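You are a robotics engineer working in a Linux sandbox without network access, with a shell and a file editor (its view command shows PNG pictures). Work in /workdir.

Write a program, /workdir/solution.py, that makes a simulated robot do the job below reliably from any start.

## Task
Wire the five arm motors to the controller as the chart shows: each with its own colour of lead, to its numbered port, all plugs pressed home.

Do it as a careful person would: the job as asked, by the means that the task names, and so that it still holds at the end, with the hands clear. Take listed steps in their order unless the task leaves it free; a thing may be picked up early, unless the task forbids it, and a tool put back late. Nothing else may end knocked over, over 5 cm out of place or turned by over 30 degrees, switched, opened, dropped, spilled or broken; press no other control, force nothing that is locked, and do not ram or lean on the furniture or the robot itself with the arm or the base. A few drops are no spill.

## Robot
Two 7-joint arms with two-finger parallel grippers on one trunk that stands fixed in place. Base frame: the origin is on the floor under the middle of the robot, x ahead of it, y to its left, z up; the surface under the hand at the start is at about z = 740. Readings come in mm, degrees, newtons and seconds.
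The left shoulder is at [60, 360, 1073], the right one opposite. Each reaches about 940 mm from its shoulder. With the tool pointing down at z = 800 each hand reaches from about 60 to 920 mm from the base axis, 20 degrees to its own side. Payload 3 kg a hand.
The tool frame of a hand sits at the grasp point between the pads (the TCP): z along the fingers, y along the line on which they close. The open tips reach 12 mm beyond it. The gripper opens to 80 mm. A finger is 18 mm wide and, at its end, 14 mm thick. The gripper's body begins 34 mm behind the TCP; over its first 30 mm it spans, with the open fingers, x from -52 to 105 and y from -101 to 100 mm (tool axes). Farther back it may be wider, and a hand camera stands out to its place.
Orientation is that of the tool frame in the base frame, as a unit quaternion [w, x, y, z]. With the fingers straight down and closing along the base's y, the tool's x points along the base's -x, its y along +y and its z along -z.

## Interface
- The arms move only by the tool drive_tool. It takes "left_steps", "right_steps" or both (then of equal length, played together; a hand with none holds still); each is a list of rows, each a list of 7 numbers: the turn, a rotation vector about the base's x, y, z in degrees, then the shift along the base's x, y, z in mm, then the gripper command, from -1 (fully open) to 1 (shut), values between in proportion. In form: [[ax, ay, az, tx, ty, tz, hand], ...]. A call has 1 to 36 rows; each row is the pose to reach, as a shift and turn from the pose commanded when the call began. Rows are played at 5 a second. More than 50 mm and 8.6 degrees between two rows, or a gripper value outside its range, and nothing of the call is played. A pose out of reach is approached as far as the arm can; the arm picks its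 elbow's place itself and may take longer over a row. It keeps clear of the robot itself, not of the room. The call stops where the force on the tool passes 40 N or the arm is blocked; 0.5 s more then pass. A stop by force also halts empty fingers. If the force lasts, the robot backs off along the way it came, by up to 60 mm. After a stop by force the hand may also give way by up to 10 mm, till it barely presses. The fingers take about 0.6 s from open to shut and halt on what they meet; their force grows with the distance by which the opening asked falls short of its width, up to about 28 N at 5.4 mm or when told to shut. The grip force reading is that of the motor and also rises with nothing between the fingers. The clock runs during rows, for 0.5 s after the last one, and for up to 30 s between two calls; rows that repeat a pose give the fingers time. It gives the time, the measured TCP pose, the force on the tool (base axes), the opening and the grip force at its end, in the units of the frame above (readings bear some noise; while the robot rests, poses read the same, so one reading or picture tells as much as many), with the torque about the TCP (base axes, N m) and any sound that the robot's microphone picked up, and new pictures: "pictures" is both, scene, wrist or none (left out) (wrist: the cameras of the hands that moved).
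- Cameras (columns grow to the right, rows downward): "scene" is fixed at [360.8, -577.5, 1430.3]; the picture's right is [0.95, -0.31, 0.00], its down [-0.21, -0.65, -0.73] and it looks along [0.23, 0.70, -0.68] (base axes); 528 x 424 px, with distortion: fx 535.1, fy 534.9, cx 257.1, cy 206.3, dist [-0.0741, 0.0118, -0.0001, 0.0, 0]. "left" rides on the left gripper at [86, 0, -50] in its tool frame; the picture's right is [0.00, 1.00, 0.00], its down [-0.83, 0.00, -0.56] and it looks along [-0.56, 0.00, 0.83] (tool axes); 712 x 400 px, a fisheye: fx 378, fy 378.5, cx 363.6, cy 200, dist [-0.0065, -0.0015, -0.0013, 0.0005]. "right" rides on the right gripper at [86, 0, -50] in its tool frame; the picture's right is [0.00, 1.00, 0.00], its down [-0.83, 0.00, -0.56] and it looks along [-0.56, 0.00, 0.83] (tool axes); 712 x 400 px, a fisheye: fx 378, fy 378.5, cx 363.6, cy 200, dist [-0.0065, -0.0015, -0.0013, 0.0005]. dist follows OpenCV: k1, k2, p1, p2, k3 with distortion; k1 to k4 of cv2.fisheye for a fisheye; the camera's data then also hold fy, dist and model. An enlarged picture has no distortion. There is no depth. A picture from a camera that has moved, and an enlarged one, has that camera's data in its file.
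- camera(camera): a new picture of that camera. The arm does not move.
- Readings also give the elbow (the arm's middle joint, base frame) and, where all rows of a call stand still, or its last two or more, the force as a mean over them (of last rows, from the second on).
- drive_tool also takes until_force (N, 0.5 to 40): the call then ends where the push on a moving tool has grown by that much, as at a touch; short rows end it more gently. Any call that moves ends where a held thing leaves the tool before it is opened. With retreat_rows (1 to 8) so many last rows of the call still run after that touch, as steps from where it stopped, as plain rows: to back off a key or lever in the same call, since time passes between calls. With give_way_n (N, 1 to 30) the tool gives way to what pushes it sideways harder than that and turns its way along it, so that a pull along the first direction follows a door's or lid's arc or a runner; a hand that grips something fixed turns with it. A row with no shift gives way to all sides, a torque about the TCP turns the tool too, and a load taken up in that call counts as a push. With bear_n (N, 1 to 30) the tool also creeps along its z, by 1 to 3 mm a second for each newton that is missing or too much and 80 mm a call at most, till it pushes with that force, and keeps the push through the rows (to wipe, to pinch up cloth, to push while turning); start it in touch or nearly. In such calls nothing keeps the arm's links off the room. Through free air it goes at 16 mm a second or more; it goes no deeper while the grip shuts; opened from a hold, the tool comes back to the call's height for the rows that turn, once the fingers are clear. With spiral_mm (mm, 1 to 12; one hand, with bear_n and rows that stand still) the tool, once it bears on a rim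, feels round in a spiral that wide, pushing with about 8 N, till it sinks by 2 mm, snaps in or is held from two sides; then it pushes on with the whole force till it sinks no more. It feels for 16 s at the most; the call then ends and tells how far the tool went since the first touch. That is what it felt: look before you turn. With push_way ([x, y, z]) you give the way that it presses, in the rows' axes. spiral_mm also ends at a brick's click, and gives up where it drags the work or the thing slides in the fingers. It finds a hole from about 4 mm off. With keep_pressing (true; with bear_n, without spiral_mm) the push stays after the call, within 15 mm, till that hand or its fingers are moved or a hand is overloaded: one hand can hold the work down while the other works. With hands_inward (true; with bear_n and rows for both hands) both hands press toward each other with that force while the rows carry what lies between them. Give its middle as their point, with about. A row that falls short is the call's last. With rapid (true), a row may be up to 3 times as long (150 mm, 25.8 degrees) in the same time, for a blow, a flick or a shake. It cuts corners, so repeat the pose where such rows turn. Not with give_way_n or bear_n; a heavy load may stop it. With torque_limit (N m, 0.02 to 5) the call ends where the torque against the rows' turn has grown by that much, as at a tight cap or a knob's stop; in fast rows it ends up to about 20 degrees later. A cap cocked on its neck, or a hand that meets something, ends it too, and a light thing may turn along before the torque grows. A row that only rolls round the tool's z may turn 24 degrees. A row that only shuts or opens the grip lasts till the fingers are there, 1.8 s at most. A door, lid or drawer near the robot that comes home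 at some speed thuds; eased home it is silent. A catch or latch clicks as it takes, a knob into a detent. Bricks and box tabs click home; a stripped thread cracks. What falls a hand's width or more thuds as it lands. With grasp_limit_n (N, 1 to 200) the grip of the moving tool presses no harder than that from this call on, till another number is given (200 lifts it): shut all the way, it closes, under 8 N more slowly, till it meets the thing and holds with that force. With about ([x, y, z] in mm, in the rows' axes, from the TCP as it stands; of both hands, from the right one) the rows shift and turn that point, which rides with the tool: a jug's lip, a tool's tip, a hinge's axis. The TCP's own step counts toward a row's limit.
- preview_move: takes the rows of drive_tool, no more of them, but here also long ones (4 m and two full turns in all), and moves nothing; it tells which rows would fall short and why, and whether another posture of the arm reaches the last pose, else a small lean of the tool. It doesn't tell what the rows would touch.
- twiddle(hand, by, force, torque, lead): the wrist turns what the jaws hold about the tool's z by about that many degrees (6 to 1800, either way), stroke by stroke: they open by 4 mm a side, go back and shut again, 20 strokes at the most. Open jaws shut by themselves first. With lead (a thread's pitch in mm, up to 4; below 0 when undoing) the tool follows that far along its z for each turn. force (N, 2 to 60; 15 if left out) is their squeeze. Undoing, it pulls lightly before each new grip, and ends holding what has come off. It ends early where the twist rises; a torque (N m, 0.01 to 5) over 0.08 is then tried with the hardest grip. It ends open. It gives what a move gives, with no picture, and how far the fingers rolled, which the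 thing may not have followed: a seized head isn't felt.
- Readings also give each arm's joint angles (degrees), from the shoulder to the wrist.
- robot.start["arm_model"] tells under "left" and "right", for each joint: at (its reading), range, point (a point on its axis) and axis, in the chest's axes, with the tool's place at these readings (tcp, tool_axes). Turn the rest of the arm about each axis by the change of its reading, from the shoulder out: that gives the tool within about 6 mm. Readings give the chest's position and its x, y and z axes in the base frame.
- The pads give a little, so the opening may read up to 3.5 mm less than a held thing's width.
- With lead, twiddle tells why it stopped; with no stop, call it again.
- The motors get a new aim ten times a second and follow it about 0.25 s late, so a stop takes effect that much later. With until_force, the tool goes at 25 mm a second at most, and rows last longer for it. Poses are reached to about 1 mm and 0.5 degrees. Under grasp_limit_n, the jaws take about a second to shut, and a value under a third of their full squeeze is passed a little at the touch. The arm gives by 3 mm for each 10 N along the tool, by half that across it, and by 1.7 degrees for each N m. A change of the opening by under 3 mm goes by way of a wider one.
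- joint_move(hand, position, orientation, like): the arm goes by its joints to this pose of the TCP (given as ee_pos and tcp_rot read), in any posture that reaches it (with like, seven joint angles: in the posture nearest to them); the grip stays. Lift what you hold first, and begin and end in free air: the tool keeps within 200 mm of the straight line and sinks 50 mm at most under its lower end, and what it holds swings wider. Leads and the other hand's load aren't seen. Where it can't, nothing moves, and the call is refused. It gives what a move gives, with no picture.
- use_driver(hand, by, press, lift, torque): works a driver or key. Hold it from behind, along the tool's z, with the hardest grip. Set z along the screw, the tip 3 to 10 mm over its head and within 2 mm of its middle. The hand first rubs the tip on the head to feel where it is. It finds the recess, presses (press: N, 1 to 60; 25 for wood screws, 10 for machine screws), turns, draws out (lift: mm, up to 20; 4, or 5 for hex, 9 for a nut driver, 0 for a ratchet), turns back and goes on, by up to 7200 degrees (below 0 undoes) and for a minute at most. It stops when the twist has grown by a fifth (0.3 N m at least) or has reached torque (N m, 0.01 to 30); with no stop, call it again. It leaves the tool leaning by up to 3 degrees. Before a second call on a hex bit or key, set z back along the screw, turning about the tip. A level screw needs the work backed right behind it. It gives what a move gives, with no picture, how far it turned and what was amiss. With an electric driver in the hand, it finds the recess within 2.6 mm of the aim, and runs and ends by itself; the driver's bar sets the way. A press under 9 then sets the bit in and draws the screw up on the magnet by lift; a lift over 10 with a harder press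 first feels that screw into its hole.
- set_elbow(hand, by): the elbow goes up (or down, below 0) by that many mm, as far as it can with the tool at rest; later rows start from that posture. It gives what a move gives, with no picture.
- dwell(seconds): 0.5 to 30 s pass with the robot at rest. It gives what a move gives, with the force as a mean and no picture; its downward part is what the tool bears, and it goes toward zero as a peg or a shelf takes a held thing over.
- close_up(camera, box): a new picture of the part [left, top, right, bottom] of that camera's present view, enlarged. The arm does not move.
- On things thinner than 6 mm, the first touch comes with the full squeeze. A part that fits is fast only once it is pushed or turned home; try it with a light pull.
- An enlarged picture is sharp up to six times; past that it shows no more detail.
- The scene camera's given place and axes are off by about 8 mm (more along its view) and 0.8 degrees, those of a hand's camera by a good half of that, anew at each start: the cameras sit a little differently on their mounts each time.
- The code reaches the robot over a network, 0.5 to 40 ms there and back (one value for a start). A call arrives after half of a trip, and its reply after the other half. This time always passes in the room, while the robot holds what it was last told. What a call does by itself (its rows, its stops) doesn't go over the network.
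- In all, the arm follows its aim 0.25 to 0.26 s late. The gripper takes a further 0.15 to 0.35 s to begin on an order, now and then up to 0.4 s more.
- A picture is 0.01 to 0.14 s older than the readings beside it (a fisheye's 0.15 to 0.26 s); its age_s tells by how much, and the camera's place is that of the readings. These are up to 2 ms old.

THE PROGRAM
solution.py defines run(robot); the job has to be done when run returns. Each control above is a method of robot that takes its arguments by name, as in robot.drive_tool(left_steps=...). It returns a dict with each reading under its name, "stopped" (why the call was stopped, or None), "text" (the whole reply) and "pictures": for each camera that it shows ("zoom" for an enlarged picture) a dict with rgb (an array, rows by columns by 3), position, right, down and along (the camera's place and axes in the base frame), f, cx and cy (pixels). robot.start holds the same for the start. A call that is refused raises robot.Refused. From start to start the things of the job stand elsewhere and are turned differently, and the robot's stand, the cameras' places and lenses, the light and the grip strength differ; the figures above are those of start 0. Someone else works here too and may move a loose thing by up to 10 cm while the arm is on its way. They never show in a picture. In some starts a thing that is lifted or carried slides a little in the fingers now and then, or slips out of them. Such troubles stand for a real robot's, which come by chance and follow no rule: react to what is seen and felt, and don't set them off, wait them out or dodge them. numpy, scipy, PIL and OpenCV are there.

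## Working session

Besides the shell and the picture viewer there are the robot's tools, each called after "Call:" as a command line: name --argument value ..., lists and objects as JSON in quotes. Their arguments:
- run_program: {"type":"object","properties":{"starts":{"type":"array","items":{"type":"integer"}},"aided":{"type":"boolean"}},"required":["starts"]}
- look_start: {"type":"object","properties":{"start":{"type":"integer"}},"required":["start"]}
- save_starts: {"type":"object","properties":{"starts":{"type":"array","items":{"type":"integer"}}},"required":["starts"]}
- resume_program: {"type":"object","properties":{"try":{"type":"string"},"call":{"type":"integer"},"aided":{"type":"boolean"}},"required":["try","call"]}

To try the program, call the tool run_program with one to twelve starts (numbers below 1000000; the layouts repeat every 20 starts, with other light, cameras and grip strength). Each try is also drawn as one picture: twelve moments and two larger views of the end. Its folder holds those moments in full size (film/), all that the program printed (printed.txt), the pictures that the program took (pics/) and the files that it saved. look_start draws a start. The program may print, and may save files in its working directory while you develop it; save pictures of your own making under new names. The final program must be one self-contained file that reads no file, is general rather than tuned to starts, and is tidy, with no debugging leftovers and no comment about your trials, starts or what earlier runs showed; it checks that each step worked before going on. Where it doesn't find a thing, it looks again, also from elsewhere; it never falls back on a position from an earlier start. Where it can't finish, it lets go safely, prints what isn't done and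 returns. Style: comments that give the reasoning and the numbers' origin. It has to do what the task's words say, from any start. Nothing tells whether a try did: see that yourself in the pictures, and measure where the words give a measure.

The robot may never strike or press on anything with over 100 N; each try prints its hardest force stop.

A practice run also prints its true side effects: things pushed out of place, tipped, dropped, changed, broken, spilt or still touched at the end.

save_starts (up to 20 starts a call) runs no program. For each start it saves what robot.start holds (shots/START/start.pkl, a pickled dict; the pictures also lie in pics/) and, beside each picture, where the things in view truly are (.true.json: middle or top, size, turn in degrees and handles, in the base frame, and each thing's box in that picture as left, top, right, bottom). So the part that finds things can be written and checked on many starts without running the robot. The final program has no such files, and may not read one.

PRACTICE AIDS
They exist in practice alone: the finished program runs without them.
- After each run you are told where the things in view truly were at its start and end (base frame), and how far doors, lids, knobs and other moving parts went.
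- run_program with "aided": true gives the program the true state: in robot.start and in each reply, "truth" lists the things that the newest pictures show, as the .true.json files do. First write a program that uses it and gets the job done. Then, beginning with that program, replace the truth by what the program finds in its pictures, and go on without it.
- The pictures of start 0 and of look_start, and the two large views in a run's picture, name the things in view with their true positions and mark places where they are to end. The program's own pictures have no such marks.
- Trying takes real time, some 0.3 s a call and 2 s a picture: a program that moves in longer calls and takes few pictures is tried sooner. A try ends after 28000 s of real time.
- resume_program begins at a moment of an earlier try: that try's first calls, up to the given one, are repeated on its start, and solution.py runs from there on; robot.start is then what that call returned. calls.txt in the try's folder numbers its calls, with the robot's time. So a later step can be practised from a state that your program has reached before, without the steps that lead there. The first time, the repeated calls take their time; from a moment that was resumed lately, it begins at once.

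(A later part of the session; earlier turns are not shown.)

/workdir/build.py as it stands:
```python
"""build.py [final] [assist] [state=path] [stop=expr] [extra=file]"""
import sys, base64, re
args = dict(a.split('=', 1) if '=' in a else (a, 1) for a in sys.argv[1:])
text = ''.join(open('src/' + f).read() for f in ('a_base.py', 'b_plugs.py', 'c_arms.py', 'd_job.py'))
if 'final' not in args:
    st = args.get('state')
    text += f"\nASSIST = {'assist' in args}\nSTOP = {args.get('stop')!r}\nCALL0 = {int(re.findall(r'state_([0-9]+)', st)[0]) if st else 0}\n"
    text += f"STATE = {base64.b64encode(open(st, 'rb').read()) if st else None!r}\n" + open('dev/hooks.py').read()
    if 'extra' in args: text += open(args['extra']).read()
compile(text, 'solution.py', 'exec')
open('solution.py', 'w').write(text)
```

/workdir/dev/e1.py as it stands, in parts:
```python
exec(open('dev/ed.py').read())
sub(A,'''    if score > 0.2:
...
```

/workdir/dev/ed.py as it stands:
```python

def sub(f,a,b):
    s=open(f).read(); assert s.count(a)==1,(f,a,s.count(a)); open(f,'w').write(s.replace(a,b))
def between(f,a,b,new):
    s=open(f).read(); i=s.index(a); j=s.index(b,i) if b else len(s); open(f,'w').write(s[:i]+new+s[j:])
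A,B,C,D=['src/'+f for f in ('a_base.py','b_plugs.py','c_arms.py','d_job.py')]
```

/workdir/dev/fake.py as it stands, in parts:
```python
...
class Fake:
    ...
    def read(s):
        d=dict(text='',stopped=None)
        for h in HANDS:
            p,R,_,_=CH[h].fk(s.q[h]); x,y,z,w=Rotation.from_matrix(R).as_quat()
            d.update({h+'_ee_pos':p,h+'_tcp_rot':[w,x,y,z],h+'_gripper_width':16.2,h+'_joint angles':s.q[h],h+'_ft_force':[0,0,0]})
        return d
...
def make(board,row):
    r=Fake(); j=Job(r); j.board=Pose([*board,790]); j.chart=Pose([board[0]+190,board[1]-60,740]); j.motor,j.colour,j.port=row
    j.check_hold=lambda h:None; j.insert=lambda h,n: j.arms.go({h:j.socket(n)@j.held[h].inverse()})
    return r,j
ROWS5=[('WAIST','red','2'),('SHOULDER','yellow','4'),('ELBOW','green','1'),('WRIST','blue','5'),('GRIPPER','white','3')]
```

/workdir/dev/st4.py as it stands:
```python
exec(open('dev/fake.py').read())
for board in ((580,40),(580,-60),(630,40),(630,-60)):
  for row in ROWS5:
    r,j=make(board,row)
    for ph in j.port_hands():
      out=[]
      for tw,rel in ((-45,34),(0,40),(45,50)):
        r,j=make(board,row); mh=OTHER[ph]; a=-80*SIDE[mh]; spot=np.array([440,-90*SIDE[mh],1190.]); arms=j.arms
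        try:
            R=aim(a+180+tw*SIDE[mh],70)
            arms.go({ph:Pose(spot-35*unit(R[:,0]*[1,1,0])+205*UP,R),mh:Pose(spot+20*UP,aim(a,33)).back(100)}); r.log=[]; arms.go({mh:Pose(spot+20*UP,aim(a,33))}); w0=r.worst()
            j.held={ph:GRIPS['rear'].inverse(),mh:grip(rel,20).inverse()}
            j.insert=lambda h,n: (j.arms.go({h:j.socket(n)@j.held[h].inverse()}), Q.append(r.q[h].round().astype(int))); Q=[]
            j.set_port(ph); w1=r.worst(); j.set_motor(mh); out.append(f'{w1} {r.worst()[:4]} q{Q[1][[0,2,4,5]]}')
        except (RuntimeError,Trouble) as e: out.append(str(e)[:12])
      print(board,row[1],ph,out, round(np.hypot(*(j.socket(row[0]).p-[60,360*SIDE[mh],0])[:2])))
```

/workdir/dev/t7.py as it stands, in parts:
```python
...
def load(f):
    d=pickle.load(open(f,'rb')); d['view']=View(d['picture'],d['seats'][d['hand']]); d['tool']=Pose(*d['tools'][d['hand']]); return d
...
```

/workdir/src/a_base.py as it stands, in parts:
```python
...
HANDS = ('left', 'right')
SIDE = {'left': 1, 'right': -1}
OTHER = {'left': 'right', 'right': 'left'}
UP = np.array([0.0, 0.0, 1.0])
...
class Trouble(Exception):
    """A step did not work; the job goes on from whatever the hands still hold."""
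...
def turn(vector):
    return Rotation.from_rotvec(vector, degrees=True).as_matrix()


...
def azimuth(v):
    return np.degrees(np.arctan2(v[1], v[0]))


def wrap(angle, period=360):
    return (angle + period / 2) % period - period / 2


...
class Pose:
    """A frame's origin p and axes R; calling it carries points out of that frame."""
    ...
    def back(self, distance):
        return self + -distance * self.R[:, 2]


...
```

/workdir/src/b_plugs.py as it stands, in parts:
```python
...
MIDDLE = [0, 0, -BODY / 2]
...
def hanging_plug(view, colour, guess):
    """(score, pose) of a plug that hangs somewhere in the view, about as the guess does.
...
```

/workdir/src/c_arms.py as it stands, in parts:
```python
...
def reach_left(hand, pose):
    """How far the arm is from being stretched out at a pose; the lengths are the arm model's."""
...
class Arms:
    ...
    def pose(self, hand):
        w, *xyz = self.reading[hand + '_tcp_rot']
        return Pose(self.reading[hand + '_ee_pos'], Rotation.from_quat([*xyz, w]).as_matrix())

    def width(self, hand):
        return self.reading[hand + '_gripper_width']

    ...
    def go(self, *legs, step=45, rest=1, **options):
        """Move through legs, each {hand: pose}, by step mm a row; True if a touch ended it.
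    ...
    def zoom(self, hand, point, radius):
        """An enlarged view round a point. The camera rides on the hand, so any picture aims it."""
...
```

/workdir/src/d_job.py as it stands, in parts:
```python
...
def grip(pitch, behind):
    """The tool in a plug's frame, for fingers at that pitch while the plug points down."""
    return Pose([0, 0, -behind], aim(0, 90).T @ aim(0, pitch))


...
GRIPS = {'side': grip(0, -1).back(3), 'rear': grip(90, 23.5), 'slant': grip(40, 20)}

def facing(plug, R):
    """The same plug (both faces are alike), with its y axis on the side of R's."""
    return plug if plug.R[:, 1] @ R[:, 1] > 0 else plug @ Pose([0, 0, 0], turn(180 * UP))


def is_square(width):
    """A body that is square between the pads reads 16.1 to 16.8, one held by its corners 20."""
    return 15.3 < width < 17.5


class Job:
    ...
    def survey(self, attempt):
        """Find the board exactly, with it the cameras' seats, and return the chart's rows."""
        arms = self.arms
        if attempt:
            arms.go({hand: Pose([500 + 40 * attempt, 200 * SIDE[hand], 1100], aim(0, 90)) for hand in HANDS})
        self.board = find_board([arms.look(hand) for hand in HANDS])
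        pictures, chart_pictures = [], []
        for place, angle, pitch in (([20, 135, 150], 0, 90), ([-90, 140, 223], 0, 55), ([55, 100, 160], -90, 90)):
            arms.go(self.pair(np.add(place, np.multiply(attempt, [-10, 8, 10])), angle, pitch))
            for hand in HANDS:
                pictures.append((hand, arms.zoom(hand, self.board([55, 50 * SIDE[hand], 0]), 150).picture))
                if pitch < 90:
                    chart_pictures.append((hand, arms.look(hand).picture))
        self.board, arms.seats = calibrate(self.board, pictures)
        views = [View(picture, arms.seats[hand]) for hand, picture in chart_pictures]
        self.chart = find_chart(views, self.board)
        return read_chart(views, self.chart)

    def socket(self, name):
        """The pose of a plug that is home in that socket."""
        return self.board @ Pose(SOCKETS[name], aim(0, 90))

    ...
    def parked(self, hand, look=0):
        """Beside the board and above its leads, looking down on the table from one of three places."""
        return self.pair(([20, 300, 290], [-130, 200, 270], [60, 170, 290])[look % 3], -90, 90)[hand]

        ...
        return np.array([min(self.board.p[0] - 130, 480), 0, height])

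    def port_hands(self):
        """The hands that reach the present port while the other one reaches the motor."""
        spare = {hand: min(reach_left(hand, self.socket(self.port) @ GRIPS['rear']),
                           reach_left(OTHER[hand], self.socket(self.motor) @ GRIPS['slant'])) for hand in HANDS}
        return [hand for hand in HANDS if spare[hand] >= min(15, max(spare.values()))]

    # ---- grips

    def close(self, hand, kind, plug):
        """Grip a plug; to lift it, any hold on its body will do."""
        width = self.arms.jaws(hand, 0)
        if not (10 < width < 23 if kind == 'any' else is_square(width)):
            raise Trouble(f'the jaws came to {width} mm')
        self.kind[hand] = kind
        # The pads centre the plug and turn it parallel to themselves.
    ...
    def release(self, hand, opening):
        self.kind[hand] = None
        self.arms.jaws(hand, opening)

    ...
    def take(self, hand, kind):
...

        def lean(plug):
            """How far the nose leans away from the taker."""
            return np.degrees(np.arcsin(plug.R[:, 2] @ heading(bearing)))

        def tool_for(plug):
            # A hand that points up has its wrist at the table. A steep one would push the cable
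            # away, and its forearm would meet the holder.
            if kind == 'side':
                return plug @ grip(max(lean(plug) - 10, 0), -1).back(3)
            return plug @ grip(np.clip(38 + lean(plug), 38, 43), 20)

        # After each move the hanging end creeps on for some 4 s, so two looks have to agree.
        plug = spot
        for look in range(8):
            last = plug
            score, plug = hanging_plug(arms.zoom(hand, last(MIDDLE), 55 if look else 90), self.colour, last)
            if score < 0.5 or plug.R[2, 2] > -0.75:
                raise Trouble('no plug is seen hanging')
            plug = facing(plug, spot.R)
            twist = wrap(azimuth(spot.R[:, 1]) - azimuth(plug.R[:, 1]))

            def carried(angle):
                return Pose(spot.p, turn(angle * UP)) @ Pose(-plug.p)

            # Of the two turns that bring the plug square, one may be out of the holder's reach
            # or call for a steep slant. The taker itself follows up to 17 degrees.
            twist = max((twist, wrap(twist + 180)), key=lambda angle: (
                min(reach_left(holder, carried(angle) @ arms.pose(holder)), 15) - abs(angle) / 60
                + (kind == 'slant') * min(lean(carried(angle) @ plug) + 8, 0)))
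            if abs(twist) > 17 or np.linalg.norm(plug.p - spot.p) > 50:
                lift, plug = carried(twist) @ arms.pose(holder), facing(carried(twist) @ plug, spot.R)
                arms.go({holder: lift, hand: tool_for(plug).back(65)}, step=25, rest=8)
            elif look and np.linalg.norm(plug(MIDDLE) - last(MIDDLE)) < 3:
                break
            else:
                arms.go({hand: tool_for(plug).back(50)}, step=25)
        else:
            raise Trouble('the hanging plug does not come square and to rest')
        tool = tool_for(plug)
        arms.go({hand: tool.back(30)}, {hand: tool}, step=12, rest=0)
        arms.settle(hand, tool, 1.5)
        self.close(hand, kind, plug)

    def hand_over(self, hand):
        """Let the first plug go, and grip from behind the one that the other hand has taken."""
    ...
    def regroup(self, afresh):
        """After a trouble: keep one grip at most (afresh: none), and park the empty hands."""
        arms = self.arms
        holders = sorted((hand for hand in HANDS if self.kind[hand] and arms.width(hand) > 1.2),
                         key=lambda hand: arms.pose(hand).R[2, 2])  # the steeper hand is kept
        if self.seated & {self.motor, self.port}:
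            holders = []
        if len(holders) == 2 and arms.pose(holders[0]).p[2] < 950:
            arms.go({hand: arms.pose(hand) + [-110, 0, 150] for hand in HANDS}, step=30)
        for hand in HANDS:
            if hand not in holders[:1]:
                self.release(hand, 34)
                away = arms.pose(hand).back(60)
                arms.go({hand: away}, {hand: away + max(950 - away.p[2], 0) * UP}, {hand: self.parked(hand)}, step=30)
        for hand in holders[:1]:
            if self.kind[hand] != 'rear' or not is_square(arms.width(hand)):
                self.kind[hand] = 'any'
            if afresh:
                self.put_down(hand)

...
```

```bash
cd /workdir && cat > /tmp/e.py <<'EOF'
exec(open('dev/ed.py').read())
between(D,"    def port_hands(self):","    # ---- grips",'''    def port_hands(self):
        """The hands that reach the present port while the other one reaches the motor."""
        def spare(hand, other):
            motor = self.socket(self.motor)
            # By the arm model, a wrist cannot bend up to the slant within 255 of its shoulder's y.
            return min(reach_left(hand, self.socket(self.port) @ GRIPS['rear']),
                       reach_left(other, motor @ GRIPS['slant']), 360 - SIDE[other] * motor.p[1] - 255)

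        enough = min(15, max(spare(*pair) for pair in OTHER.items()))
        return [hand for hand in HANDS if spare(hand, OTHER[hand]) >= enough]

''')
between(D,"        def lean(plug):","        tool = tool_for(plug)\n        arms.go({hand: tool.back(30)}",'''        def tool_for(plug):
            # A hand that points up has its wrist at the table. A steep one would push the cable
            # away, and its forearm would meet the holder.
            square = elevation(plug.R[:, 0])  # the pitch of a hand that meets the plug squarely
            if kind == 'side':
                return plug @ grip(np.clip(np.clip(square, -10, 25) - square, -15, 20), -1).back(3)
            return plug @ grip(np.clip(38 - square, 38, 43), 20)

        def twist(plug):
            return wrap(bearing - azimuth(tool_for(plug).R[:, 2]))

        def carry(plug):
            """The holder's motion that brings the plug to the spot and faces it to the taker."""
            return Pose(spot.p, turn(twist(plug) * UP)) @ Pose(-plug.p)

        def awkward(plug):
            pitch = -elevation(tool_for(plug).R[:, 2])
            return (max(15 - reach_left(holder, carry(plug) @ arms.pose(holder)), 0) + abs(twist(plug)) / 60
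                    + max(-12 - pitch, 0, pitch - (30 if kind == 'side' else 46)))

        # After each move the hanging end creeps on for some 4 s, so two looks have to agree.
        plug = spot
        for look in range(8):
            last = plug
            score, plug = hanging_plug(arms.zoom(hand, last(MIDDLE), 55 if look else 90), self.colour, last)
            if score < 0.5 or elevation(plug.R[:, 2]) > -30:
                raise Trouble('no plug is seen hanging')
            plug = min(plug, flipped(plug), key=awkward)
            if awkward(plug) > 22:
                raise Trouble('the plug hangs too crooked')
            # The taker itself follows a twist of up to 17.
            if abs(twist(plug)) > 17 or np.linalg.norm(plug.p - spot.p) > 50:
                lift, plug = carry(plug) @ arms.pose(holder), carry(plug) @ plug
                arms.go({holder: lift, hand: tool_for(plug).back(65)}, step=25, rest=8)
            elif look and np.linalg.norm(plug(MIDDLE) - last(MIDDLE)) < 3:
                break
            else:
                arms.go({hand: tool_for(plug).back(50)}, step=25)
        else:
            raise Trouble('the hanging plug does not come square and to rest')
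''')
sub(D,'''def facing(plug, R):
    """The same plug (both faces are alike), with its y axis on the side of R's."""
    return plug if plug.R[:, 1] @ R[:, 1] > 0 else plug @ Pose([0, 0, 0], turn(180 * UP))
''','''def flipped(plug):
    """The same plug, for both its faces are alike."""
    return plug @ Pose([0, 0, 0], turn(180 * UP))


def facing(plug, R):
    return plug if plug.R[:, 1] @ R[:, 1] > 0 else flipped(plug)
''')
sub(A,'''def wrap(angle''','''def elevation(v):
    return np.degrees(np.arctan2(v[2], np.hypot(v[0], v[1])))


def wrap(angle''')
sub(D,'''        for hand in HANDS:
            if hand not in holders[:1]:
                self.release(hand, 34)
                away = arms.pose(hand).back(60)
                arms.go({hand: away}, {hand: away + max(950 - away.p[2], 0) * UP}, {hand: self.parked(hand)}, step=30)
''','''        for hand in sorted(set(HANDS) - set(holders[:1]), key=lambda hand: arms.pose(hand).p[2]):
            self.release(hand, 34)
            tool = arms.pose(hand)
            # Low down the way out leads up. High up it is level, as the other hand may be above.
            away = Pose([*tool.back(60).p[:2], max(tool.p[2], 950)], tool.R)
            arms.go({hand: tool.back(60 if tool.p[2] < 900 else 10)}, {hand: away}, {hand: self.parked(hand)}, step=30)
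''')
sub(D,"if self.kind[hand] != 'rear' or not is_square(arms.width(hand)):","if self.kind[hand] != 'rear' or not is_square(arms.width(hand)) or self.setbacks % 3 == 2:")
EOF
python3 /tmp/e.py && cat > /tmp/t.py <<'EOF'
exec(open('dev/fake.py').read())
for board in ((580,40),(580,-10),(580,-60),(630,40),(630,-10),(630,-60)):
    print(board,[(row[1],make(board,row)[1].port_hands()) for row in ROWS5])
EOF
python3 /tmp/t.py; python3 dev/st4.py; ls shots; python3 - <<'EOF'
import json,glob
for s in range(20):
    f=glob.glob(f'/workdir/shots/{s}/pics/*scene*.true.json')
    if not f: continue
    T=json.load(open(f[0])); T=T if isinstance(T,list) else T.get('things',T)
    print(s,' '.join(f"{t['name'][0]}{int(t['centre'][0])},{int(t['centre'][1])}" for t in T if 'plug' in t['name']), [ (t['name'][:8],t.get('centre',t.get('top'))[:2]) for t in T if t['name'].startswith('control')])
EOF
```

```text
(580, 40) [('red', ['left']), ('yellow', ['left']), ('green', ['left']), ('blue', ['left', 'right']), ('white', ['left', 'right'])]
(580, -10) [('red', ['left']), ('yellow', ['left', 'right']), ('green', ['left', 'right']), ('blue', ['right']), ('white', ['right'])]
(580, -60) [('red', ['left', 'right']), ('yellow', ['right']), ('green', ['left', 'right']), ('blue', ['right']), ('white', ['right'])]
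(630, 40) [('red', ['left']), ('yellow', ['left']), ('green', ['left']), ('blue', ['right']), ('white', ['left', 'right'])]
(630, -10) [('red', ['left']), ('yellow', ['right']), ('green', ['left']), ('blue', ['right']), ('white', ['right'])]
(630, -60) [('red', ['left', 'right']), ('yellow', ['right']), ('green', ['left']), ('blue', ['right']), ('white', ['right'])]
(580, 40) red left ['35hb@0/187 37bl q[103 -61  36   8]', '31hb@6/187 33bl q[100 -58  36  10]', '37bb@28/187 27bl q[ 95 -52  36  16]'] 738
(580, 40) yellow left ['34hb@1/187 55bb q[103 -56  39  -2]', '29hb@6/187 51bb q[ 99 -53  37   0]', '41hb@13/187 48bb q[ 93 -48  36   6]'] 696
(580, 40) green left ['34bb@17/187 30bb q[ 97 -48  52 -14]', '33bb@21/187 29bb q[ 94 -46  50 -10]', '32bb@28/187 28bb q[ 90 -44  48  -1]'] 656
(580, 40) blue left ['33hb@2/187 62bb q[ 85 -38  46 -28]', '28hb@6/187 59bb q[ 82 -36  44 -23]', '41hb@12/187 55bb q[ 79 -35  43 -12]'] 620
(580, 40) blue right ['37bh@1/187 44bb q[ 93 -44  53 -18]', '31bh@6/187 43bb q[ 91 -43  51 -14]', '42bh@13/187 41bb q[ 87 -42  49  -4]'] 645
(580, 40) white left ['34hb@1/187 46bb q[ 86 -46  21 -33]', '30hb@6/187 44bb q[ 69 -28  37 -33]', '42hb@12/187 41bb q[ 63 -22  43 -22]'] 589
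(580, 40) white right ['36bh@1/187 45lb q[102 -55  48  -4]', '30bh@6/187 42lb q[ 99 -52  46  -2]', '41bh@13/187 36lb q[ 94 -48  45   5]'] 684
(580, -60) red left ['34hb@1/187 48bl q[100 -53  43  -9]', '29hb@6/187 44bl q[ 96 -50  41  -6]', '41hb@13/187 39bl q[ 91 -46  39   1]'] 671
(580, -60) red right ['36bh@1/187 57bb q[ 81 -38  35 -33]', '30bh@6/187 54bb q[ 66 -22  46 -33]', '41bh@13/187 51bb q[ 66 -23  50 -20]'] 598
(580, -60) yellow right ['37bh@1/187 39bb q[ 86 -38  53 -25]', '32bh@6/187 38bb q[ 85 -37  52 -20]', '40bb@28/187 36bb q[ 83 -38  52  -8]'] 631
(580, -60) green left ['34hb@1/187 43bb q[ 81 -37  37 -33]', '30hb@6/187 41bb q[ 71 -27  43 -31]', '40bb@28/187 38bb q[ 70 -27  44 -19]'] 600
(580, -60) green right ['36bh@1/188 64bb q[100 -51  51  -9]', '30bh@6/187 61bb q[ 96 -49  49  -6]', '41bh@13/187 58bb q[ 92 -46  47   2]'] 668
(580, -60) blue right ['37bb@18/188 32bb q[104 -59  47   3]', '34bh@6/187 31bb q[101 -56  46   5]', '36bb@28/187 31bb q[ 96 -52  45  11]'] 709
(580, -60) white right ['37bh@1/187 35lb q[103 -63  37  11]', '31bh@6/187 31lb q[100 -59  37  13]', '42bh@12/187 25lb q[ 95 -54  37  19]'] 753
(630, 40) red left ['35hb@0/187 35bb q[ 96 -62  38   9]', '31hb@6/187 32bb q[ 93 -58  38  12]', '36bb@28/187 25bl q[ 88 -52  38  19]'] 774
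(630, 40) yellow left ['33hb@2/187 49bb q[ 95 -56  43  -1]', '29hb@6/187 45bb q[ 92 -53  41   2]', '42hb@12/187 42bb q[ 87 -48  40  10]'] 734
(630, 40) green left ['35hb@1/187 30bb q[ 89 -48  53 -12]', '33hb@6/187 29bb q[ 87 -46  51  -8]', '32sb@0/187 28bb q[ 84 -44  50   2]'] 696
(630, 40) blue right ['37bh@1/187 41bb q[ 85 -43  57 -17]', '31bh@6/187 39bb q[ 84 -42  56 -11]', '41bb@0/187 37bb q[ 82 -42  54   0]'] 686
(630, 40) white left ['34hb@1/187 41bb q[ 72 -37  29 -33]', '30hb@6/187 38bb q[ 54 -17  44 -33]', '40bb@28/187 36bb q[ 56 -19  50 -19]'] 633
(630, 40) white right ['35bh@2/187 46lb q[ 95 -55  51  -3]', '29bh@6/187 41lb q[ 92 -52  50   1]', '42bh@12/187 35lb q[ 88 -49  49   9]'] 723
(630, -60) red left ['34hb@1/187 46bb q[ 93 -52  47  -7]', '29hb@6/187 42bl q[ 89 -49  45  -4]', '42hb@12/187 36bl q[ 85 -45  43   5]'] 710
(630, -60) red right ['36bh@1/187 51bb q[ 69 -30  40 -33]', '30bh@6/187 48bb q[ 55 -15  50 -32]', '42bh@12/187 45bb q[ 61 -22  59 -16]'] 642
(630, -60) yellow right ['37bh@1/187 37bb q[ 77 -34  57 -24]', '32bh@6/187 35bb q[ 77 -35  57 -17]', '40bb@0/187 34bb q[ 79 -39  57  -3]'] 673
(630, -60) green left ['34hb@1/187 39bb q[ 68 -29  42 -33]', '31hb@5/187 36bb q[ 61 -22  47 -29]', '38bb@28/187 33bb q[ 64 -26  52 -14]'] 644
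(630, -60) blue right ['37bh@1/187 34bb q[ 97 -60  49   4]', '34bh@6/187 33bb q[ 94 -56  48   7]', '36bs@0/187 32bb q[ 90 -53  48  15]'] 746
(630, -60) white right ['36bh@1/187 36lb q[ 96 -64  40  13]', '31bh@6/187 31lb q[ 93 -60  40  16]', '42bb@0/187 24lb q[ 88 -55  40  22]'] 788
0
1
10
11
12
13
14
15
16
17
18
19
2
3
4
5
6
7
8
9
0 r641,288 r684,277 y644,-192 y684,-173 g510,278 g551,293 b465,-104 b501,-79 w777,230 w820,241 []
1 r640,211 r680,229 y658,-202 y697,-222 g483,189 g521,167 b478,-196 b519,-182 w729,219 w772,212 []
2 r632,251 r673,235 y651,-205 y695,-212 g488,242 g532,246 b433,-136 b470,-111 w819,188 w860,206 []
3 r676,186 r718,174 y756,-251 y797,-266 g540,178 g583,183 b507,-203 b545,-227 w865,133 w909,135 []
4 r632,189 r676,186 y652,-238 y696,-232 g522,221 g565,214 b462,-196 b504,-208 w765,165 w809,172 []
5 r630,262 r671,247 y672,-169 y715,-158 g455,208 g499,212 b541,-187 b584,-179 w753,177 w792,155 []
6 r632,182 r671,184 y654,-318 y695,-300 g542,158 g586,161 b560,-275 b604,-268 w710,206 w754,207 []
7 r641,232 r681,214 y687,-192 y731,-189 g549,238 g592,246 b462,-185 b504,-172 w749,150 w790,134 []
8 r687,168 r730,159 y725,-278 y769,-277 g466,62 g509,52 b518,-204 b560,-192 w788,188 w828,205 []
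9 r639,230 r683,227 y700,-160 y743,-151 g427,208 g468,192 b434,-61 b478,-64 w762,249 w803,233 []
10 r622,126 r666,122 y689,-282 y731,-294 g434,8 g469,34 b521,-254 b564,-243 w761,143 w803,157 []
11 r686,224 r730,223 y704,-236 y747,-246 g522,205 g566,196 b608,-238 b651,-227 w812,229 w856,226 []
12 r684,180 r728,177 y727,-251 y767,-269 g553,164 g594,180 b518,-157 b562,-152 w787,175 w829,162 []
13 r650,296 r694,297 y641,-166 y684,-155 g525,245 g564,266 b500,-182 b542,-166 w675,243 w717,230 []
14 r630,137 r672,150 y663,-298 y698,-326 g429,75 g467,52 b516,-226 b551,-253 w709,214 w747,192 []
15 r623,290 r666,286 y699,-186 y737,-163 g515,271 g556,253 b528,-190 b572,-186 w752,239 w794,250 []
16 r622,265 r664,278 y657,-155 y700,-151 g523,275 g567,277 b508,-120 b545,-144 w773,212 w817,215 []
17 r678,280 r720,292 y767,-181 y811,-181 g496,129 g539,133 b484,-44 b527,-53 w792,206 w833,222 []
18 r682,272 r725,278 y771,-180 y809,-201 g478,230 g520,217 b642,-162 b685,-171 w768,262 w810,249 []
19 r634,254 r678,259 y692,-152 y728,-176 g476,127 g517,142 b538,-176 b576,-155 w715,268 w758,262 []
```

```bash
cd /workdir && python3 build.py "stop=job.setbacks>4"
```

```text
(no output)
```

Call:
run_program --starts '[23,26]' --aided true

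```text
start 23: the program ran to its end; ended at 376 s after 177 calls; force stops 0; side effects: none; picture: runs/022_start23/film.png
truly, at the start (base frame, mm): red motor lead middle [720.0, 259.0, 743.0]; red plug middle [676.0, 186.0, 746.0], turned -16.0 degrees; red plug middle [718.0, 174.0, 746.0], turned -16.0 degrees; yellow motor lead middle [749.0, -335.0, 743.0]; yellow plug middle [756.0, -251.0, 746.0], turned -20.0 degrees; yellow plug middle [798.0, -266.0, 746.0], turned -20.0 degrees; green motor lead middle [552.0, 262.0, 743.0]; green plug middle [540.0, 178.0, 746.0], turned 6.0 degrees; green plug middle [583.0, 183.0, 746.0], turned 6.0 degrees; blue motor lead middle [482.0, -284.0, 743.0]; blue plug middle [507.0, -203.0, 746.0], turned -32.0 degrees; blue plug middle [545.0, -227.0, 746.0], turned -32.0 degrees; white motor lead middle [884.0, 216.0, 743.0]; white plug middle [865.0, 133.0, 746.0], turned 3.0 degrees; white plug middle [909.0, 135.0, 746.0], turned 2.0 degrees
truly, at the end (base frame, mm): red motor lead middle [720.0, 259.0, 743.0]; red plug middle [676.0, 186.0, 746.0], turned -16.0 degrees; red plug middle [718.0, 174.0, 746.0], turned -16.0 degrees; yellow motor lead middle [694.0, -53.0, 860.0]; yellow plug middle [632.0, 2.0, 798.0], turned 90.0 degrees; yellow plug middle [740.0, -121.0, 798.0], turned 90.0 degrees; green motor lead middle [673.0, 6.0, 843.0]; green plug middle [740.0, 64.0, 798.0], turned -90.0 degrees; green plug middle [632.0, -60.0, 798.0], turned -90.0 degrees; blue motor lead middle [482.0, -284.0, 743.0]; blue plug middle [507.0, -203.0, 746.0], turned -32.0 degrees; blue plug middle [545.0, -227.0, 746.0], turned -32.0 degrees; white motor lead middle [883.0, 215.0, 743.0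]; white plug middle [864.0, 132.0, 746.0], turned 3.0 degrees; white plug middle [909.0, 135.0, 746.0], turned 2.0 degrees; rumpled club t-shirt middle [660.0, -571.0, 777.0]
  calibrated (array([631.3, -60.1, 790. ]), np.float64(0.11), {'left': array([-0.1,  2.8,  6.3, -0.1, -0. ,  0.2]), 'right': array([-0.5, -3.6, -6. , -0.4,  0.4, -0.1])}) from [630.7 -62.7 790. ] in 2.9s
  chart [ 866.8 -139.6  740. ] WAr2 SHy4 ELg1 WRb5 GRw3
white lead: the jaws came to 27.1 mm
REGROUP #128 t254.4 white setbacks 1 afresh False {'left': None, 'right': None} ['4', '1', 'SHOULDER', 'ELBOW']
white lead: the jaws came to 27.2 mm
REGROUP #140 t284.5 white setbacks 2 afresh False {'left': None, 'right': None} ['4', '1', 'SHOULDER', 'ELBOW']
white lead: the jaws came to 0.0 mm
REGROUP #152 t315.5 white setbacks 3 afresh True {'left': None, 'right': None} ['4', '1', 'SHOULDER', 'ELBOW']
white lead: no plug of it is in sight and in reach
REGROUP #161 t335.6 white setbacks 4 afresh False {'left': None, 'right': None} ['4', '1', 'SHOULDER', 'ELBOW']
white lead: the jaws came to 26.8 mm
REGROUP #173 t368.2 white setbacks 5 afresh False {'left': None, 'right': None} ['4', '1', 'SHOULDER', 'ELBOW']
Traceback (most recent call last):
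  File "solution.py", line 1284, in run
    try: _run(_Robot(robot))
         ~~~~^^^^^^^^^^^^^^^
  File "solution.py", line 1166, in run
    job.wire(row)
    ~~~~~~~~^^^^^
  File "solution.py", line 1131, in wire
    self.step()
    ~~~~~~~~~^^
  File "solution.py", line 1266, in step
    if STOP and eval(STOP, dict(job=self, n=_D.n, t=_D.t)): raise KeyboardInterrupt
                                                            ^^^^^^^^^^^^^^^^^^^^^^^
KeyboardInterrupt

END #177 t375.8 real 743s cpu 100s ['1', '4', 'ELBOW', 'SHOULDER']

start 26: the program ran to its end; ended at 435 s after 200 calls; force stops 0; side effects: none; picture: runs/022_start26/film.png
truly, at the start (base frame, mm): red motor lead middle [626.0, 261.0, 744.0]; red plug middle [632.0, 182.0, 746.0], turned 24.0 degrees; red plug middle [671.0, 184.0, 746.0], turned 16.0 degrees; yellow motor lead middle [708.0, -384.0, 743.0]; yellow plug middle [654.0, -318.0, 746.0], turned 24.0 degrees; yellow plug middle [695.0, -300.0, 746.0], turned 24.0 degrees; green motor lead middle [574.0, 241.0, 745.0]; green plug middle [542.0, 158.0, 746.0], turned -8.0 degrees; green plug middle [586.0, 161.0, 746.0], turned -8.0 degrees; blue motor lead middle [595.0, -353.0, 743.0]; blue plug middle [560.0, -275.0, 746.0], turned 9.0 degrees; blue plug middle [604.0, -268.0, 746.0], turned 9.0 degrees; white motor lead middle [730.0, 288.0, 743.0]; white plug middle [710.0, 206.0, 746.0], turned 2.0 degrees; white plug middle [754.0, 207.0, 746.0], turned 2.0 degrees; wiring chart middle [908.0, -98.0, 873.0], turned -93.0 degrees
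truly, at the end (base frame, mm): red motor lead middle [347.0, 94.0, 743.0]; red plug middle [426.0, 136.0, 746.0], turned 134.0 degrees; red plug middle [365.0, 182.0, 746.0], turned 154.0 degrees; yellow motor lead middle [641.0, -53.0, 861.0]; yellow plug middle [581.0, 2.0, 798.0], turned 90.0 degrees; yellow plug middle [689.0, -121.0, 798.0], turned 91.0 degrees; green motor lead middle [618.0, 7.0, 841.0]; green plug middle [689.0, 64.0, 799.0], turned -90.0 degrees; green plug middle [582.0, -60.0, 798.0], turned -90.0 degrees; blue motor lead middle [595.0, -353.0, 743.0]; blue plug middle [560.0, -275.0, 746.0], turned 9.0 degrees; blue plug middle [604.0, -268.0, 746.0], turned 9.0 degrees; white motor lead middle [441.0, -194.0, 754.0]; white plug middle [404.0, -154.0, 750.0], turned -40.0 degrees; white plug middle [421.0, -125.0, 752.0], turned 48.0 degrees; rumpled club t-shirt middle [610.0, -571.0, 777.0]
  calibrated (array([581.3, -59.5, 790.2]), np.float64(-0.02), {'left': array([-0.3,  3.6, -1.4, -0.1, -0.1,  0.7]), 'right': array([-0. , -0.5, -2.1, -0.9, -0.1,  0.1])}) from [577.3 -61.3 790. ] in 2.9s
  chart [815.8 -94.3 740.2] WAr2 SHy4 ELg1 WRb5 GRw3
   NOTE #70 ['the left tool went since the first touch: [0.0, 0.0, -5.9]', 'heard: snap', 'stopped in row 2 (left hand): it sank and bears again, or is held from two sides; the commanded pose is now the measured one']
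   NOTE #115 ['the left tool went since the first touch: [-0.8, -0.9, -7.4]', 'heard: snap', 'stopped in row 2 (left hand): it sank and bears again, or is held from two sides; the commanded pose is now the measured one']
   NOTE #164 ['stops so far: 1', 'stopped in row 9 (left hand): the arm was blocked (arm near the other arm); the commanded pose is now the measured one']
white lead: stopped in row 9 (left hand): the arm was blocked (arm near the other arm); the commanded pose is now the measured one
REGROUP #165 t331.9 white setbacks 1 afresh False {'left': None, 'right': 'rear'} ['1', '4', 'SHOULDER', 'ELBOW']
white lead: an arm fell short
REGROUP #170 t346.7 white setbacks 2 afresh False {'left': None, 'right': 'rear'} ['1', '4', 'SHOULDER', 'ELBOW']
white lead: no plug is seen hanging
REGROUP #176 t364.2 white setbacks 3 afresh True {'left': None, 'right': 'any'} ['1', '4', 'SHOULDER', 'ELBOW']
white lead: an arm fell short
REGROUP #187 t401.2 white setbacks 4 afresh False {'left': None, 'right': None} ['1', '4', 'SHOULDER', 'ELBOW']
white lead: no plug of it is in sight and in reach
REGROUP #196 t425.7 white setbacks 5 afresh False {'left': None, 'right': None} ['1', '4', 'SHOULDER', 'ELBOW']
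Traceback (most recent call last):
  File "solution.py", line 1284, in run
    try: _run(_Robot(robot))
         ~~~~^^^^^^^^^^^^^^^
  File "solution.py", line 1166, in run
    job.wire(row)
    ~~~~~~~~^^^^^
  File "solution.py", line 1131, in wire
    self.step()
    ~~~~~~~~~^^
  File "solution.py", line 1266, in step
    if STOP and eval(STOP, dict(job=self, n=_D.n, t=_D.t)): raise KeyboardInterrupt
                                                            ^^^^^^^^^^^^^^^^^^^^^^^
KeyboardInterrupt

END #200 t435.1 real 978s cpu 92s ['1', '4', 'ELBOW', 'SHOULDER']
```

```bash
cd /workdir; awk '/STEP #1[01][0-9] .*white/{f=1} f' runs/022_start23/log.txt | cut -c1-230 | head -80
```

```text
STEP #119 t227.2 white {'left': None, 'right': None} ['4', '1', 'SHOULDER', 'ELBOW'] 22:11:15
 #120 t231.3 n18  l [650.8, 239.8, 1078.2] F[0.1, 0.1, 0.0] w50.2 q[  8   9   3 106  -1  65 -78] r [652.4, -359.6, 1079.3] F[-0.8, -0.2, -0.5] w50.3 q[ 56  14 -61 108  13  66 -99]
 #121 t233.6 n0 {'hand': 'right', 'position': [652.4, -359.6, 1079.3], 'orientation': [-0.001, 0.708, -0.706, 0.0], 'like': [-4.200000000000003, 0, 0, 107.9, 13.3, 65.7, -99.2]}
  lying #122 4.0s [(1.2, 865, 135, -88), (1.2, 909, 137, -88)] | true [(865.0, 133.0, 746.0, 3.0), (909.0, 135.0, 746.0, 2.0)]
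  lying #123 3.8s [] | true [(865.0, 133.0, 746.0, 3.0), (909.0, 135.0, 746.0, 2.0)]
 #124 t247.0 n14  l [848.6, 156.1, 842.6] F[-0.6, -0.3, 0.3] w31.7 q[  9  56   6  73  25  30 -56] r [652.4, -359.4, 1079.3] F[0.1, -0.2, 0.2] w50.3 q[  7   7  -7 108   1  64 -91]
  lying #125 2.2s [(1.14, 865, 133, -88), (1.17, 865, 133, -87), (1.17, 908, 135, -87), (1.15, 865, 133, -88)] | true [(865.0, 133.0, 746.0, 3.0), (909.0, 135.0, 746.0, 2.0)]
 #126 t251.3 n7  l [858.8, 145.2, 770.6] F[-0.2, 0.3, -0.5] w31.7 q[ 10  68   6  62  23  29 -55]
 #127 t253.2 n7 {'until_force': 7} l [863.5, 138.7, 758.2] F[0.6, -0.7, -0.5] w31.7 q[ 11  71   5  58  23  29 -54]
 #128 t254.4 n1  l [863.4, 138.8, 758.2] F[0.3, 0.0, 0.2] w27.1 q[ 11  71   5  58  23  29 -54]
REGROUP #128 t254.4 white setbacks 1 afresh False {'left': None, 'right': None} ['4', '1', 'SHOULDER', 'ELBOW']
 #129 t255.5 n1  l [863.4, 138.7, 758.2] F[0.2, 1.9, -0.2] w34.1 q[ 11  71   5  58  23  29 -54]
 #130 t259.9 n19  l [650.6, 239.6, 1079.0] F[-0.2, 0.2, 0.1] w34.1 q[  9   9   2 106   0  65 -78]
 #131 t260.8 n1  r [652.4, -359.5, 1079.2] F[-0.2, 0.0, -0.3] w34.3 q[  7   7  -7 108   1  64 -91]
 #132 t261.8 n2  r [651.9, -360.4, 1079.8] F[-0.7, -0.5, 0.0] w34.3 q[  7   7  -7 108   1  65 -91]
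STEP #132 t261.8 white {'left': None, 'right': None} ['4', '1', 'SHOULDER', 'ELBOW'] 22:12:03
 #133 t264.1 n9  l [501.9, 138.6, 1059.8] F[-0.6, -0.8, -0.5] w50.0 q[ 17  -8  10 130   2  58 -65] r [502.5, -260.1, 1059.9] F[-0.2, 0.0, -0.8] w50.4 q[ 12 -15   0 137   0  58 -78]
  lying #134 4.3s [(1.27, 908, 137, -89), (1.25, 864, 134, -88), (0.81, 602, 70, -178)] | true [(865.0, 133.0, 746.0, 3.0), (909.0, 135.0, 746.0, 2.0)]
  lying #135 2.2s [] | true [(865.0, 133.0, 746.0, 3.0), (909.0, 135.0, 746.0, 2.0)]
 #136 t277.5 n17  l [848.7, 155.5, 842.6] F[-0.3, -0.4, -0.3] w31.9 q[  9  56   6  73  23  30 -55] r [652.2, -359.6, 1080.1] F[-0.3, 0.3, -0.1] w50.4 q[  7   7  -7 108   1  65 -91]
  lying #137 1.8s [(1.15, 864, 133, -87), (1.19, 908, 136, -87), (1.16, 864, 133, -87), (1.17, 908, 136, -87)] | true [(865.0, 133.0, 746.0, 3.0), (909.0, 135.0, 746.0, 2.0)]
 #138 t281.4 n7  l [857.6, 144.5, 771.7] F[0.9, -1.1, 0.8] w31.9 q[ 10  67   6  64  23  28 -54]
 #139 t283.4 n7 {'until_force': 7} l [861.7, 139.0, 758.7] F[1.2, 0.7, -0.1] w31.9 q[ 11  71   6  59  22  29 -53]
 #140 t284.5 n1  l [861.8, 139.1, 758.6] F[-0.1, 0.6, 0.3] w27.2 q[ 11  71   6  59  22  29 -53]
REGROUP #140 t284.5 white setbacks 2 afresh False {'left': None, 'right': None} ['4', '1', 'SHOULDER', 'ELBOW']
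 #141 t285.7 n1  l [861.7, 139.1, 758.6] F[0.8, -0.3, 1.0] w34.2 q[ 11  71   6  59  22  29 -53]
 #142 t290.0 n19  l [651.9, 240.6, 1081.2] F[0.4, -0.1, 0.8] w34.2 q[  8   9   3 105   0  66 -78]
 #143 t291.0 n1  r [652.1, -359.4, 1080.0] F[-0.3, 0.2, 0.1] w34.7 q[  7   7  -7 108   1  65 -91]
 #144 t291.9 n2  r [651.6, -360.6, 1080.4] F[-0.2, -0.4, 0.0] w34.7 q[  6   7  -7 108   1  65 -91]
STEP #144 t291.9 white {'left': None, 'right': None} ['4', '1', 'SHOULDER', 'ELBOW'] 22:12:45
 #145 t294.1 n8  l [691.6, 109.5, 1080.1] F[0.0, 0.1, -0.3] w50.2 q[ 16  24   7  85  -3  72 -67] r [691.8, -229.7, 1080.3] F[-0.6, 0.2, -0.1] w50.5 q[ 13  17  -2  95   0  68 -79]
  lying #146 4.3s [(0.92, 611, -116, -93), (1.26, 909, 136, -87), (1.2, 864, 133, -88), (0.98, 887, -271, 106), (0.84, 598, 89, 97)] | true [(864.0, 132.0, 746.0, 2.0), (909.0, 135.0, 746.0, 2.0)]
  lying #147 4.4s [] | true [(864.0, 132.0, 746.0, 2.0), (909.0, 135.0, 746.0, 2.0)]
 #148 t308.8 n11  l [649.2, 240.0, 1080.8] F[-0.5, -0.2, 1.6] w50.2 q[  8   9   4 106  -1  65 -78] r [611.1, -120.2, 894.5] F[0.0, 0.6, 0.1] w32.3 q[ 17  21   6 119  12  36 -75]
  lying #149 1.5s [(0.84, 616, -118, 90)] | true [(864.0, 132.0, 746.0, 2.0), (909.0, 135.0, 746.0, 2.0)]
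 #150 t312.4 n7  r [615.5, -121.7, 820.2] F[-0.5, -0.2, -0.6] w32.3 q[ 25  31  -1 115   1  34 -69]
 #151 t314.4 n7 {'until_force': 7} r [615.9, -122.1, 806.0] F[-0.5, 0.7, 0.6] w32.3 q[ 24  33  -1 115   1  32 -69]
 #152 t315.5 n1  r [615.9, -122.1, 805.9] F[-0.6, -0.1, -0.6] w0.0 q[ 24  33  -1 115   1  32 -69]
REGROUP #152 t315.5 white setbacks 3 afresh True {'left': None, 'right': None} ['4', '1', 'SHOULDER', 'ELBOW']
 #153 t316.7 n1  r [615.9, -122.1, 805.9] F[0.6, -0.5, 0.2] w33.9 q[ 24  33  -1 115   1  32 -69]
 #154 t320.8 n18  r [650.7, -361.0, 1079.9] F[-0.6, -0.5, 0.9] w33.9 q[  9   7  -9 108   1  65 -91]
 #155 t321.8 n1  l [649.5, 239.8, 1080.5] F[0.1, -0.3, 1.0] w33.9 q[  8   9   4 106  -1  65 -78]
 #156 t322.7 n2  l [649.9, 239.9, 1079.5] F[-0.2, 0.4, 0.1] w33.9 q[  8   9   4 106  -1  65 -78]
STEP #156 t322.7 white {'left': None, 'right': None} ['4', '1', 'SHOULDER', 'ELBOW'] 22:13:32
 #157 t323.7 n2  l [650.4, 240.3, 1079.6] F[-0.5, 0.6, 0.1] w50.1 q[  8   9   4 106  -1  65 -78] r [652.4, -360.0, 1080.6] F[1.0, 0.5, 0.1] w49.8 q[  9   7  -9 108   1  65 -91]
  lying #158 3.0s [(0.95, 616, -54, 98), (1.17, 908, 137, -88), (1.14, 864, 134, -85)] | true [(864.0, 132.0, 746.0, 2.0), (909.0, 135.0, 746.0, 2.0)]
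  lying #159 2.4s [(0.84, 620, -123, -100)] | true [(864.0, 132.0, 746.0, 2.0), (909.0, 135.0, 746.0, 2.0)]
 #160 t335.6 n12  l [651.3, 239.3, 1079.9] F[0.7, 0.1, -0.6] w50.1 q[  8   9   4 106  -1  65 -78] r [620.2, -125.8, 894.1] F[0.2, 0.4, -0.1] w32.3 q[ 22  22   0 119  15  35 -70]
  lying #161 1.2s [] | true [(864.0, 132.0, 746.0, 2.0), (909.0, 135.0, 746.0, 2.0)]
REGROUP #161 t335.6 white setbacks 4 afresh False {'left': None, 'right': None} ['4', '1', 'SHOULDER', 'ELBOW']
 #162 t338.3 n1  r [620.2, -125.9, 894.2] F[0.5, 0.0, -0.1] w34.1 q[ 22  22   0 119  15  35 -70]
 #163 t341.8 n15  r [651.5, -361.1, 1081.2] F[-0.3, 0.3, 0.7] w34.1 q[  9   7  -9 108   1  65 -91]
 #164 t343.0 n1  l [651.2, 239.3, 1079.9] F[-0.2, -0.3, -1.0] w34.3 q[  8   9   4 106   0  65 -78]
 #165 t343.9 n2  l [651.3, 239.5, 1079.9] F[-0.4, 0.0, -0.6] w34.3 q[  8   9   4 106  -1  65 -78]
STEP #165 t343.9 white {'left': None, 'right': None} ['4', '1', 'SHOULDER', 'ELBOW'] 22:14:05
 #166 t346.3 n9  l [500.0, 139.1, 1060.3] F[-0.4, 0.7, -0.1] w50.1 q[ 15  -9  12 130   2  59 -65] r [502.8, -262.4, 1060.1] F[0.3, -0.5, 0.2] w50.1 q[ 15 -16  -2 137  -1  58 -77]
  lying #167 3.2s [(1.27, 909, 137, -86), (1.25, 864, 134, -88)] | true [(864.0, 132.0, 746.0, 2.0), (909.0, 135.0, 746.0, 2.0)]
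  lying #168 4.1s [] | true [(864.0, 132.0, 746.0, 2.0), (909.0, 135.0, 746.0, 2.0)]
 #169 t360.9 n17  l [850.1, 154.7, 842.3] F[-0.1, 0.5, -0.2] w32.0 q[  8  57   7  73  22  30 -55] r [652.0, -359.4, 1080.0] F[0.1, 0.2, -0.3] w50.1 q[  9   7  -9 108   1  65 -91]
  lying #170 2.0s [(1.2, 864, 132, -87), (1.2, 864, 132, -87), (1.17, 908, 135, -88)] | true [(864.0, 132.0, 746.0, 2.0), (909.0, 135.0, 746.0, 2.0)]
 #171 t365.1 n7  l [857.4, 143.3, 771.9] F[-0.9, -0.1, 0.7] w32.0 q[  9  68   7  63  22  28 -54]
 #172 t367.1 n7 {'until_force': 7} l [861.4, 139.1, 758.3] F[-0.1, -0.3, -0.2] w32.0 q[ 10  71   7  59  21  29 -53]
 #173 t368.2 n1  l [861.3, 138.9, 758.4] F[0.0, 0.0, 0.3] w26.8 q[ 10  71   7  60  21  28 -54]
REGROUP #173 t368.2 white setbacks 5 afresh False {'left': None, 'right': None} ['4', '1', 'SHOULDER', 'ELBOW']
 #174 t369.3 n1  l [861.3, 138.9, 758.4] F[-0.1, 0.4, 0.4] w33.8 q[ 10  71   7  60  21  28 -54]
 #175 t373.7 n19  l [650.7, 240.4, 1079.2] F[-0.2, 0.0, 0.2] w33.8 q[  8   9   4 106  -1  65 -78]
 #176 t374.8 n1  r [651.9, -359.5, 1079.9] F[-0.5, -0.3, 0.4] w34.1 q[  9   7  -9 108   1  65 -91]
 #177 t375.8 n2  r [651.9, -359.7, 1079.9] F[-0.7, 0.8, -0.5] w34.1 q[  8   7  -9 108   2  65 -91]
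STEP #177 t375.8 white {'left': None, 'right': None} ['4', '1', 'SHOULDER', 'ELBOW'] 22:14:49
Traceback (most recent call last):
  File "solution.py", line 1284, in run
    try: _run(_Robot(robot))
         ~~~~^^^^^^^^^^^^^^^
  File "solution.py", line 1166, in run
    job.wire(row)
    ~~~~~~~~^^^^^
  File "solution.py", line 1131, in wire
    self.step()
    ~~~~~~~~~^^
  File "solution.py", line 1266, in step
```

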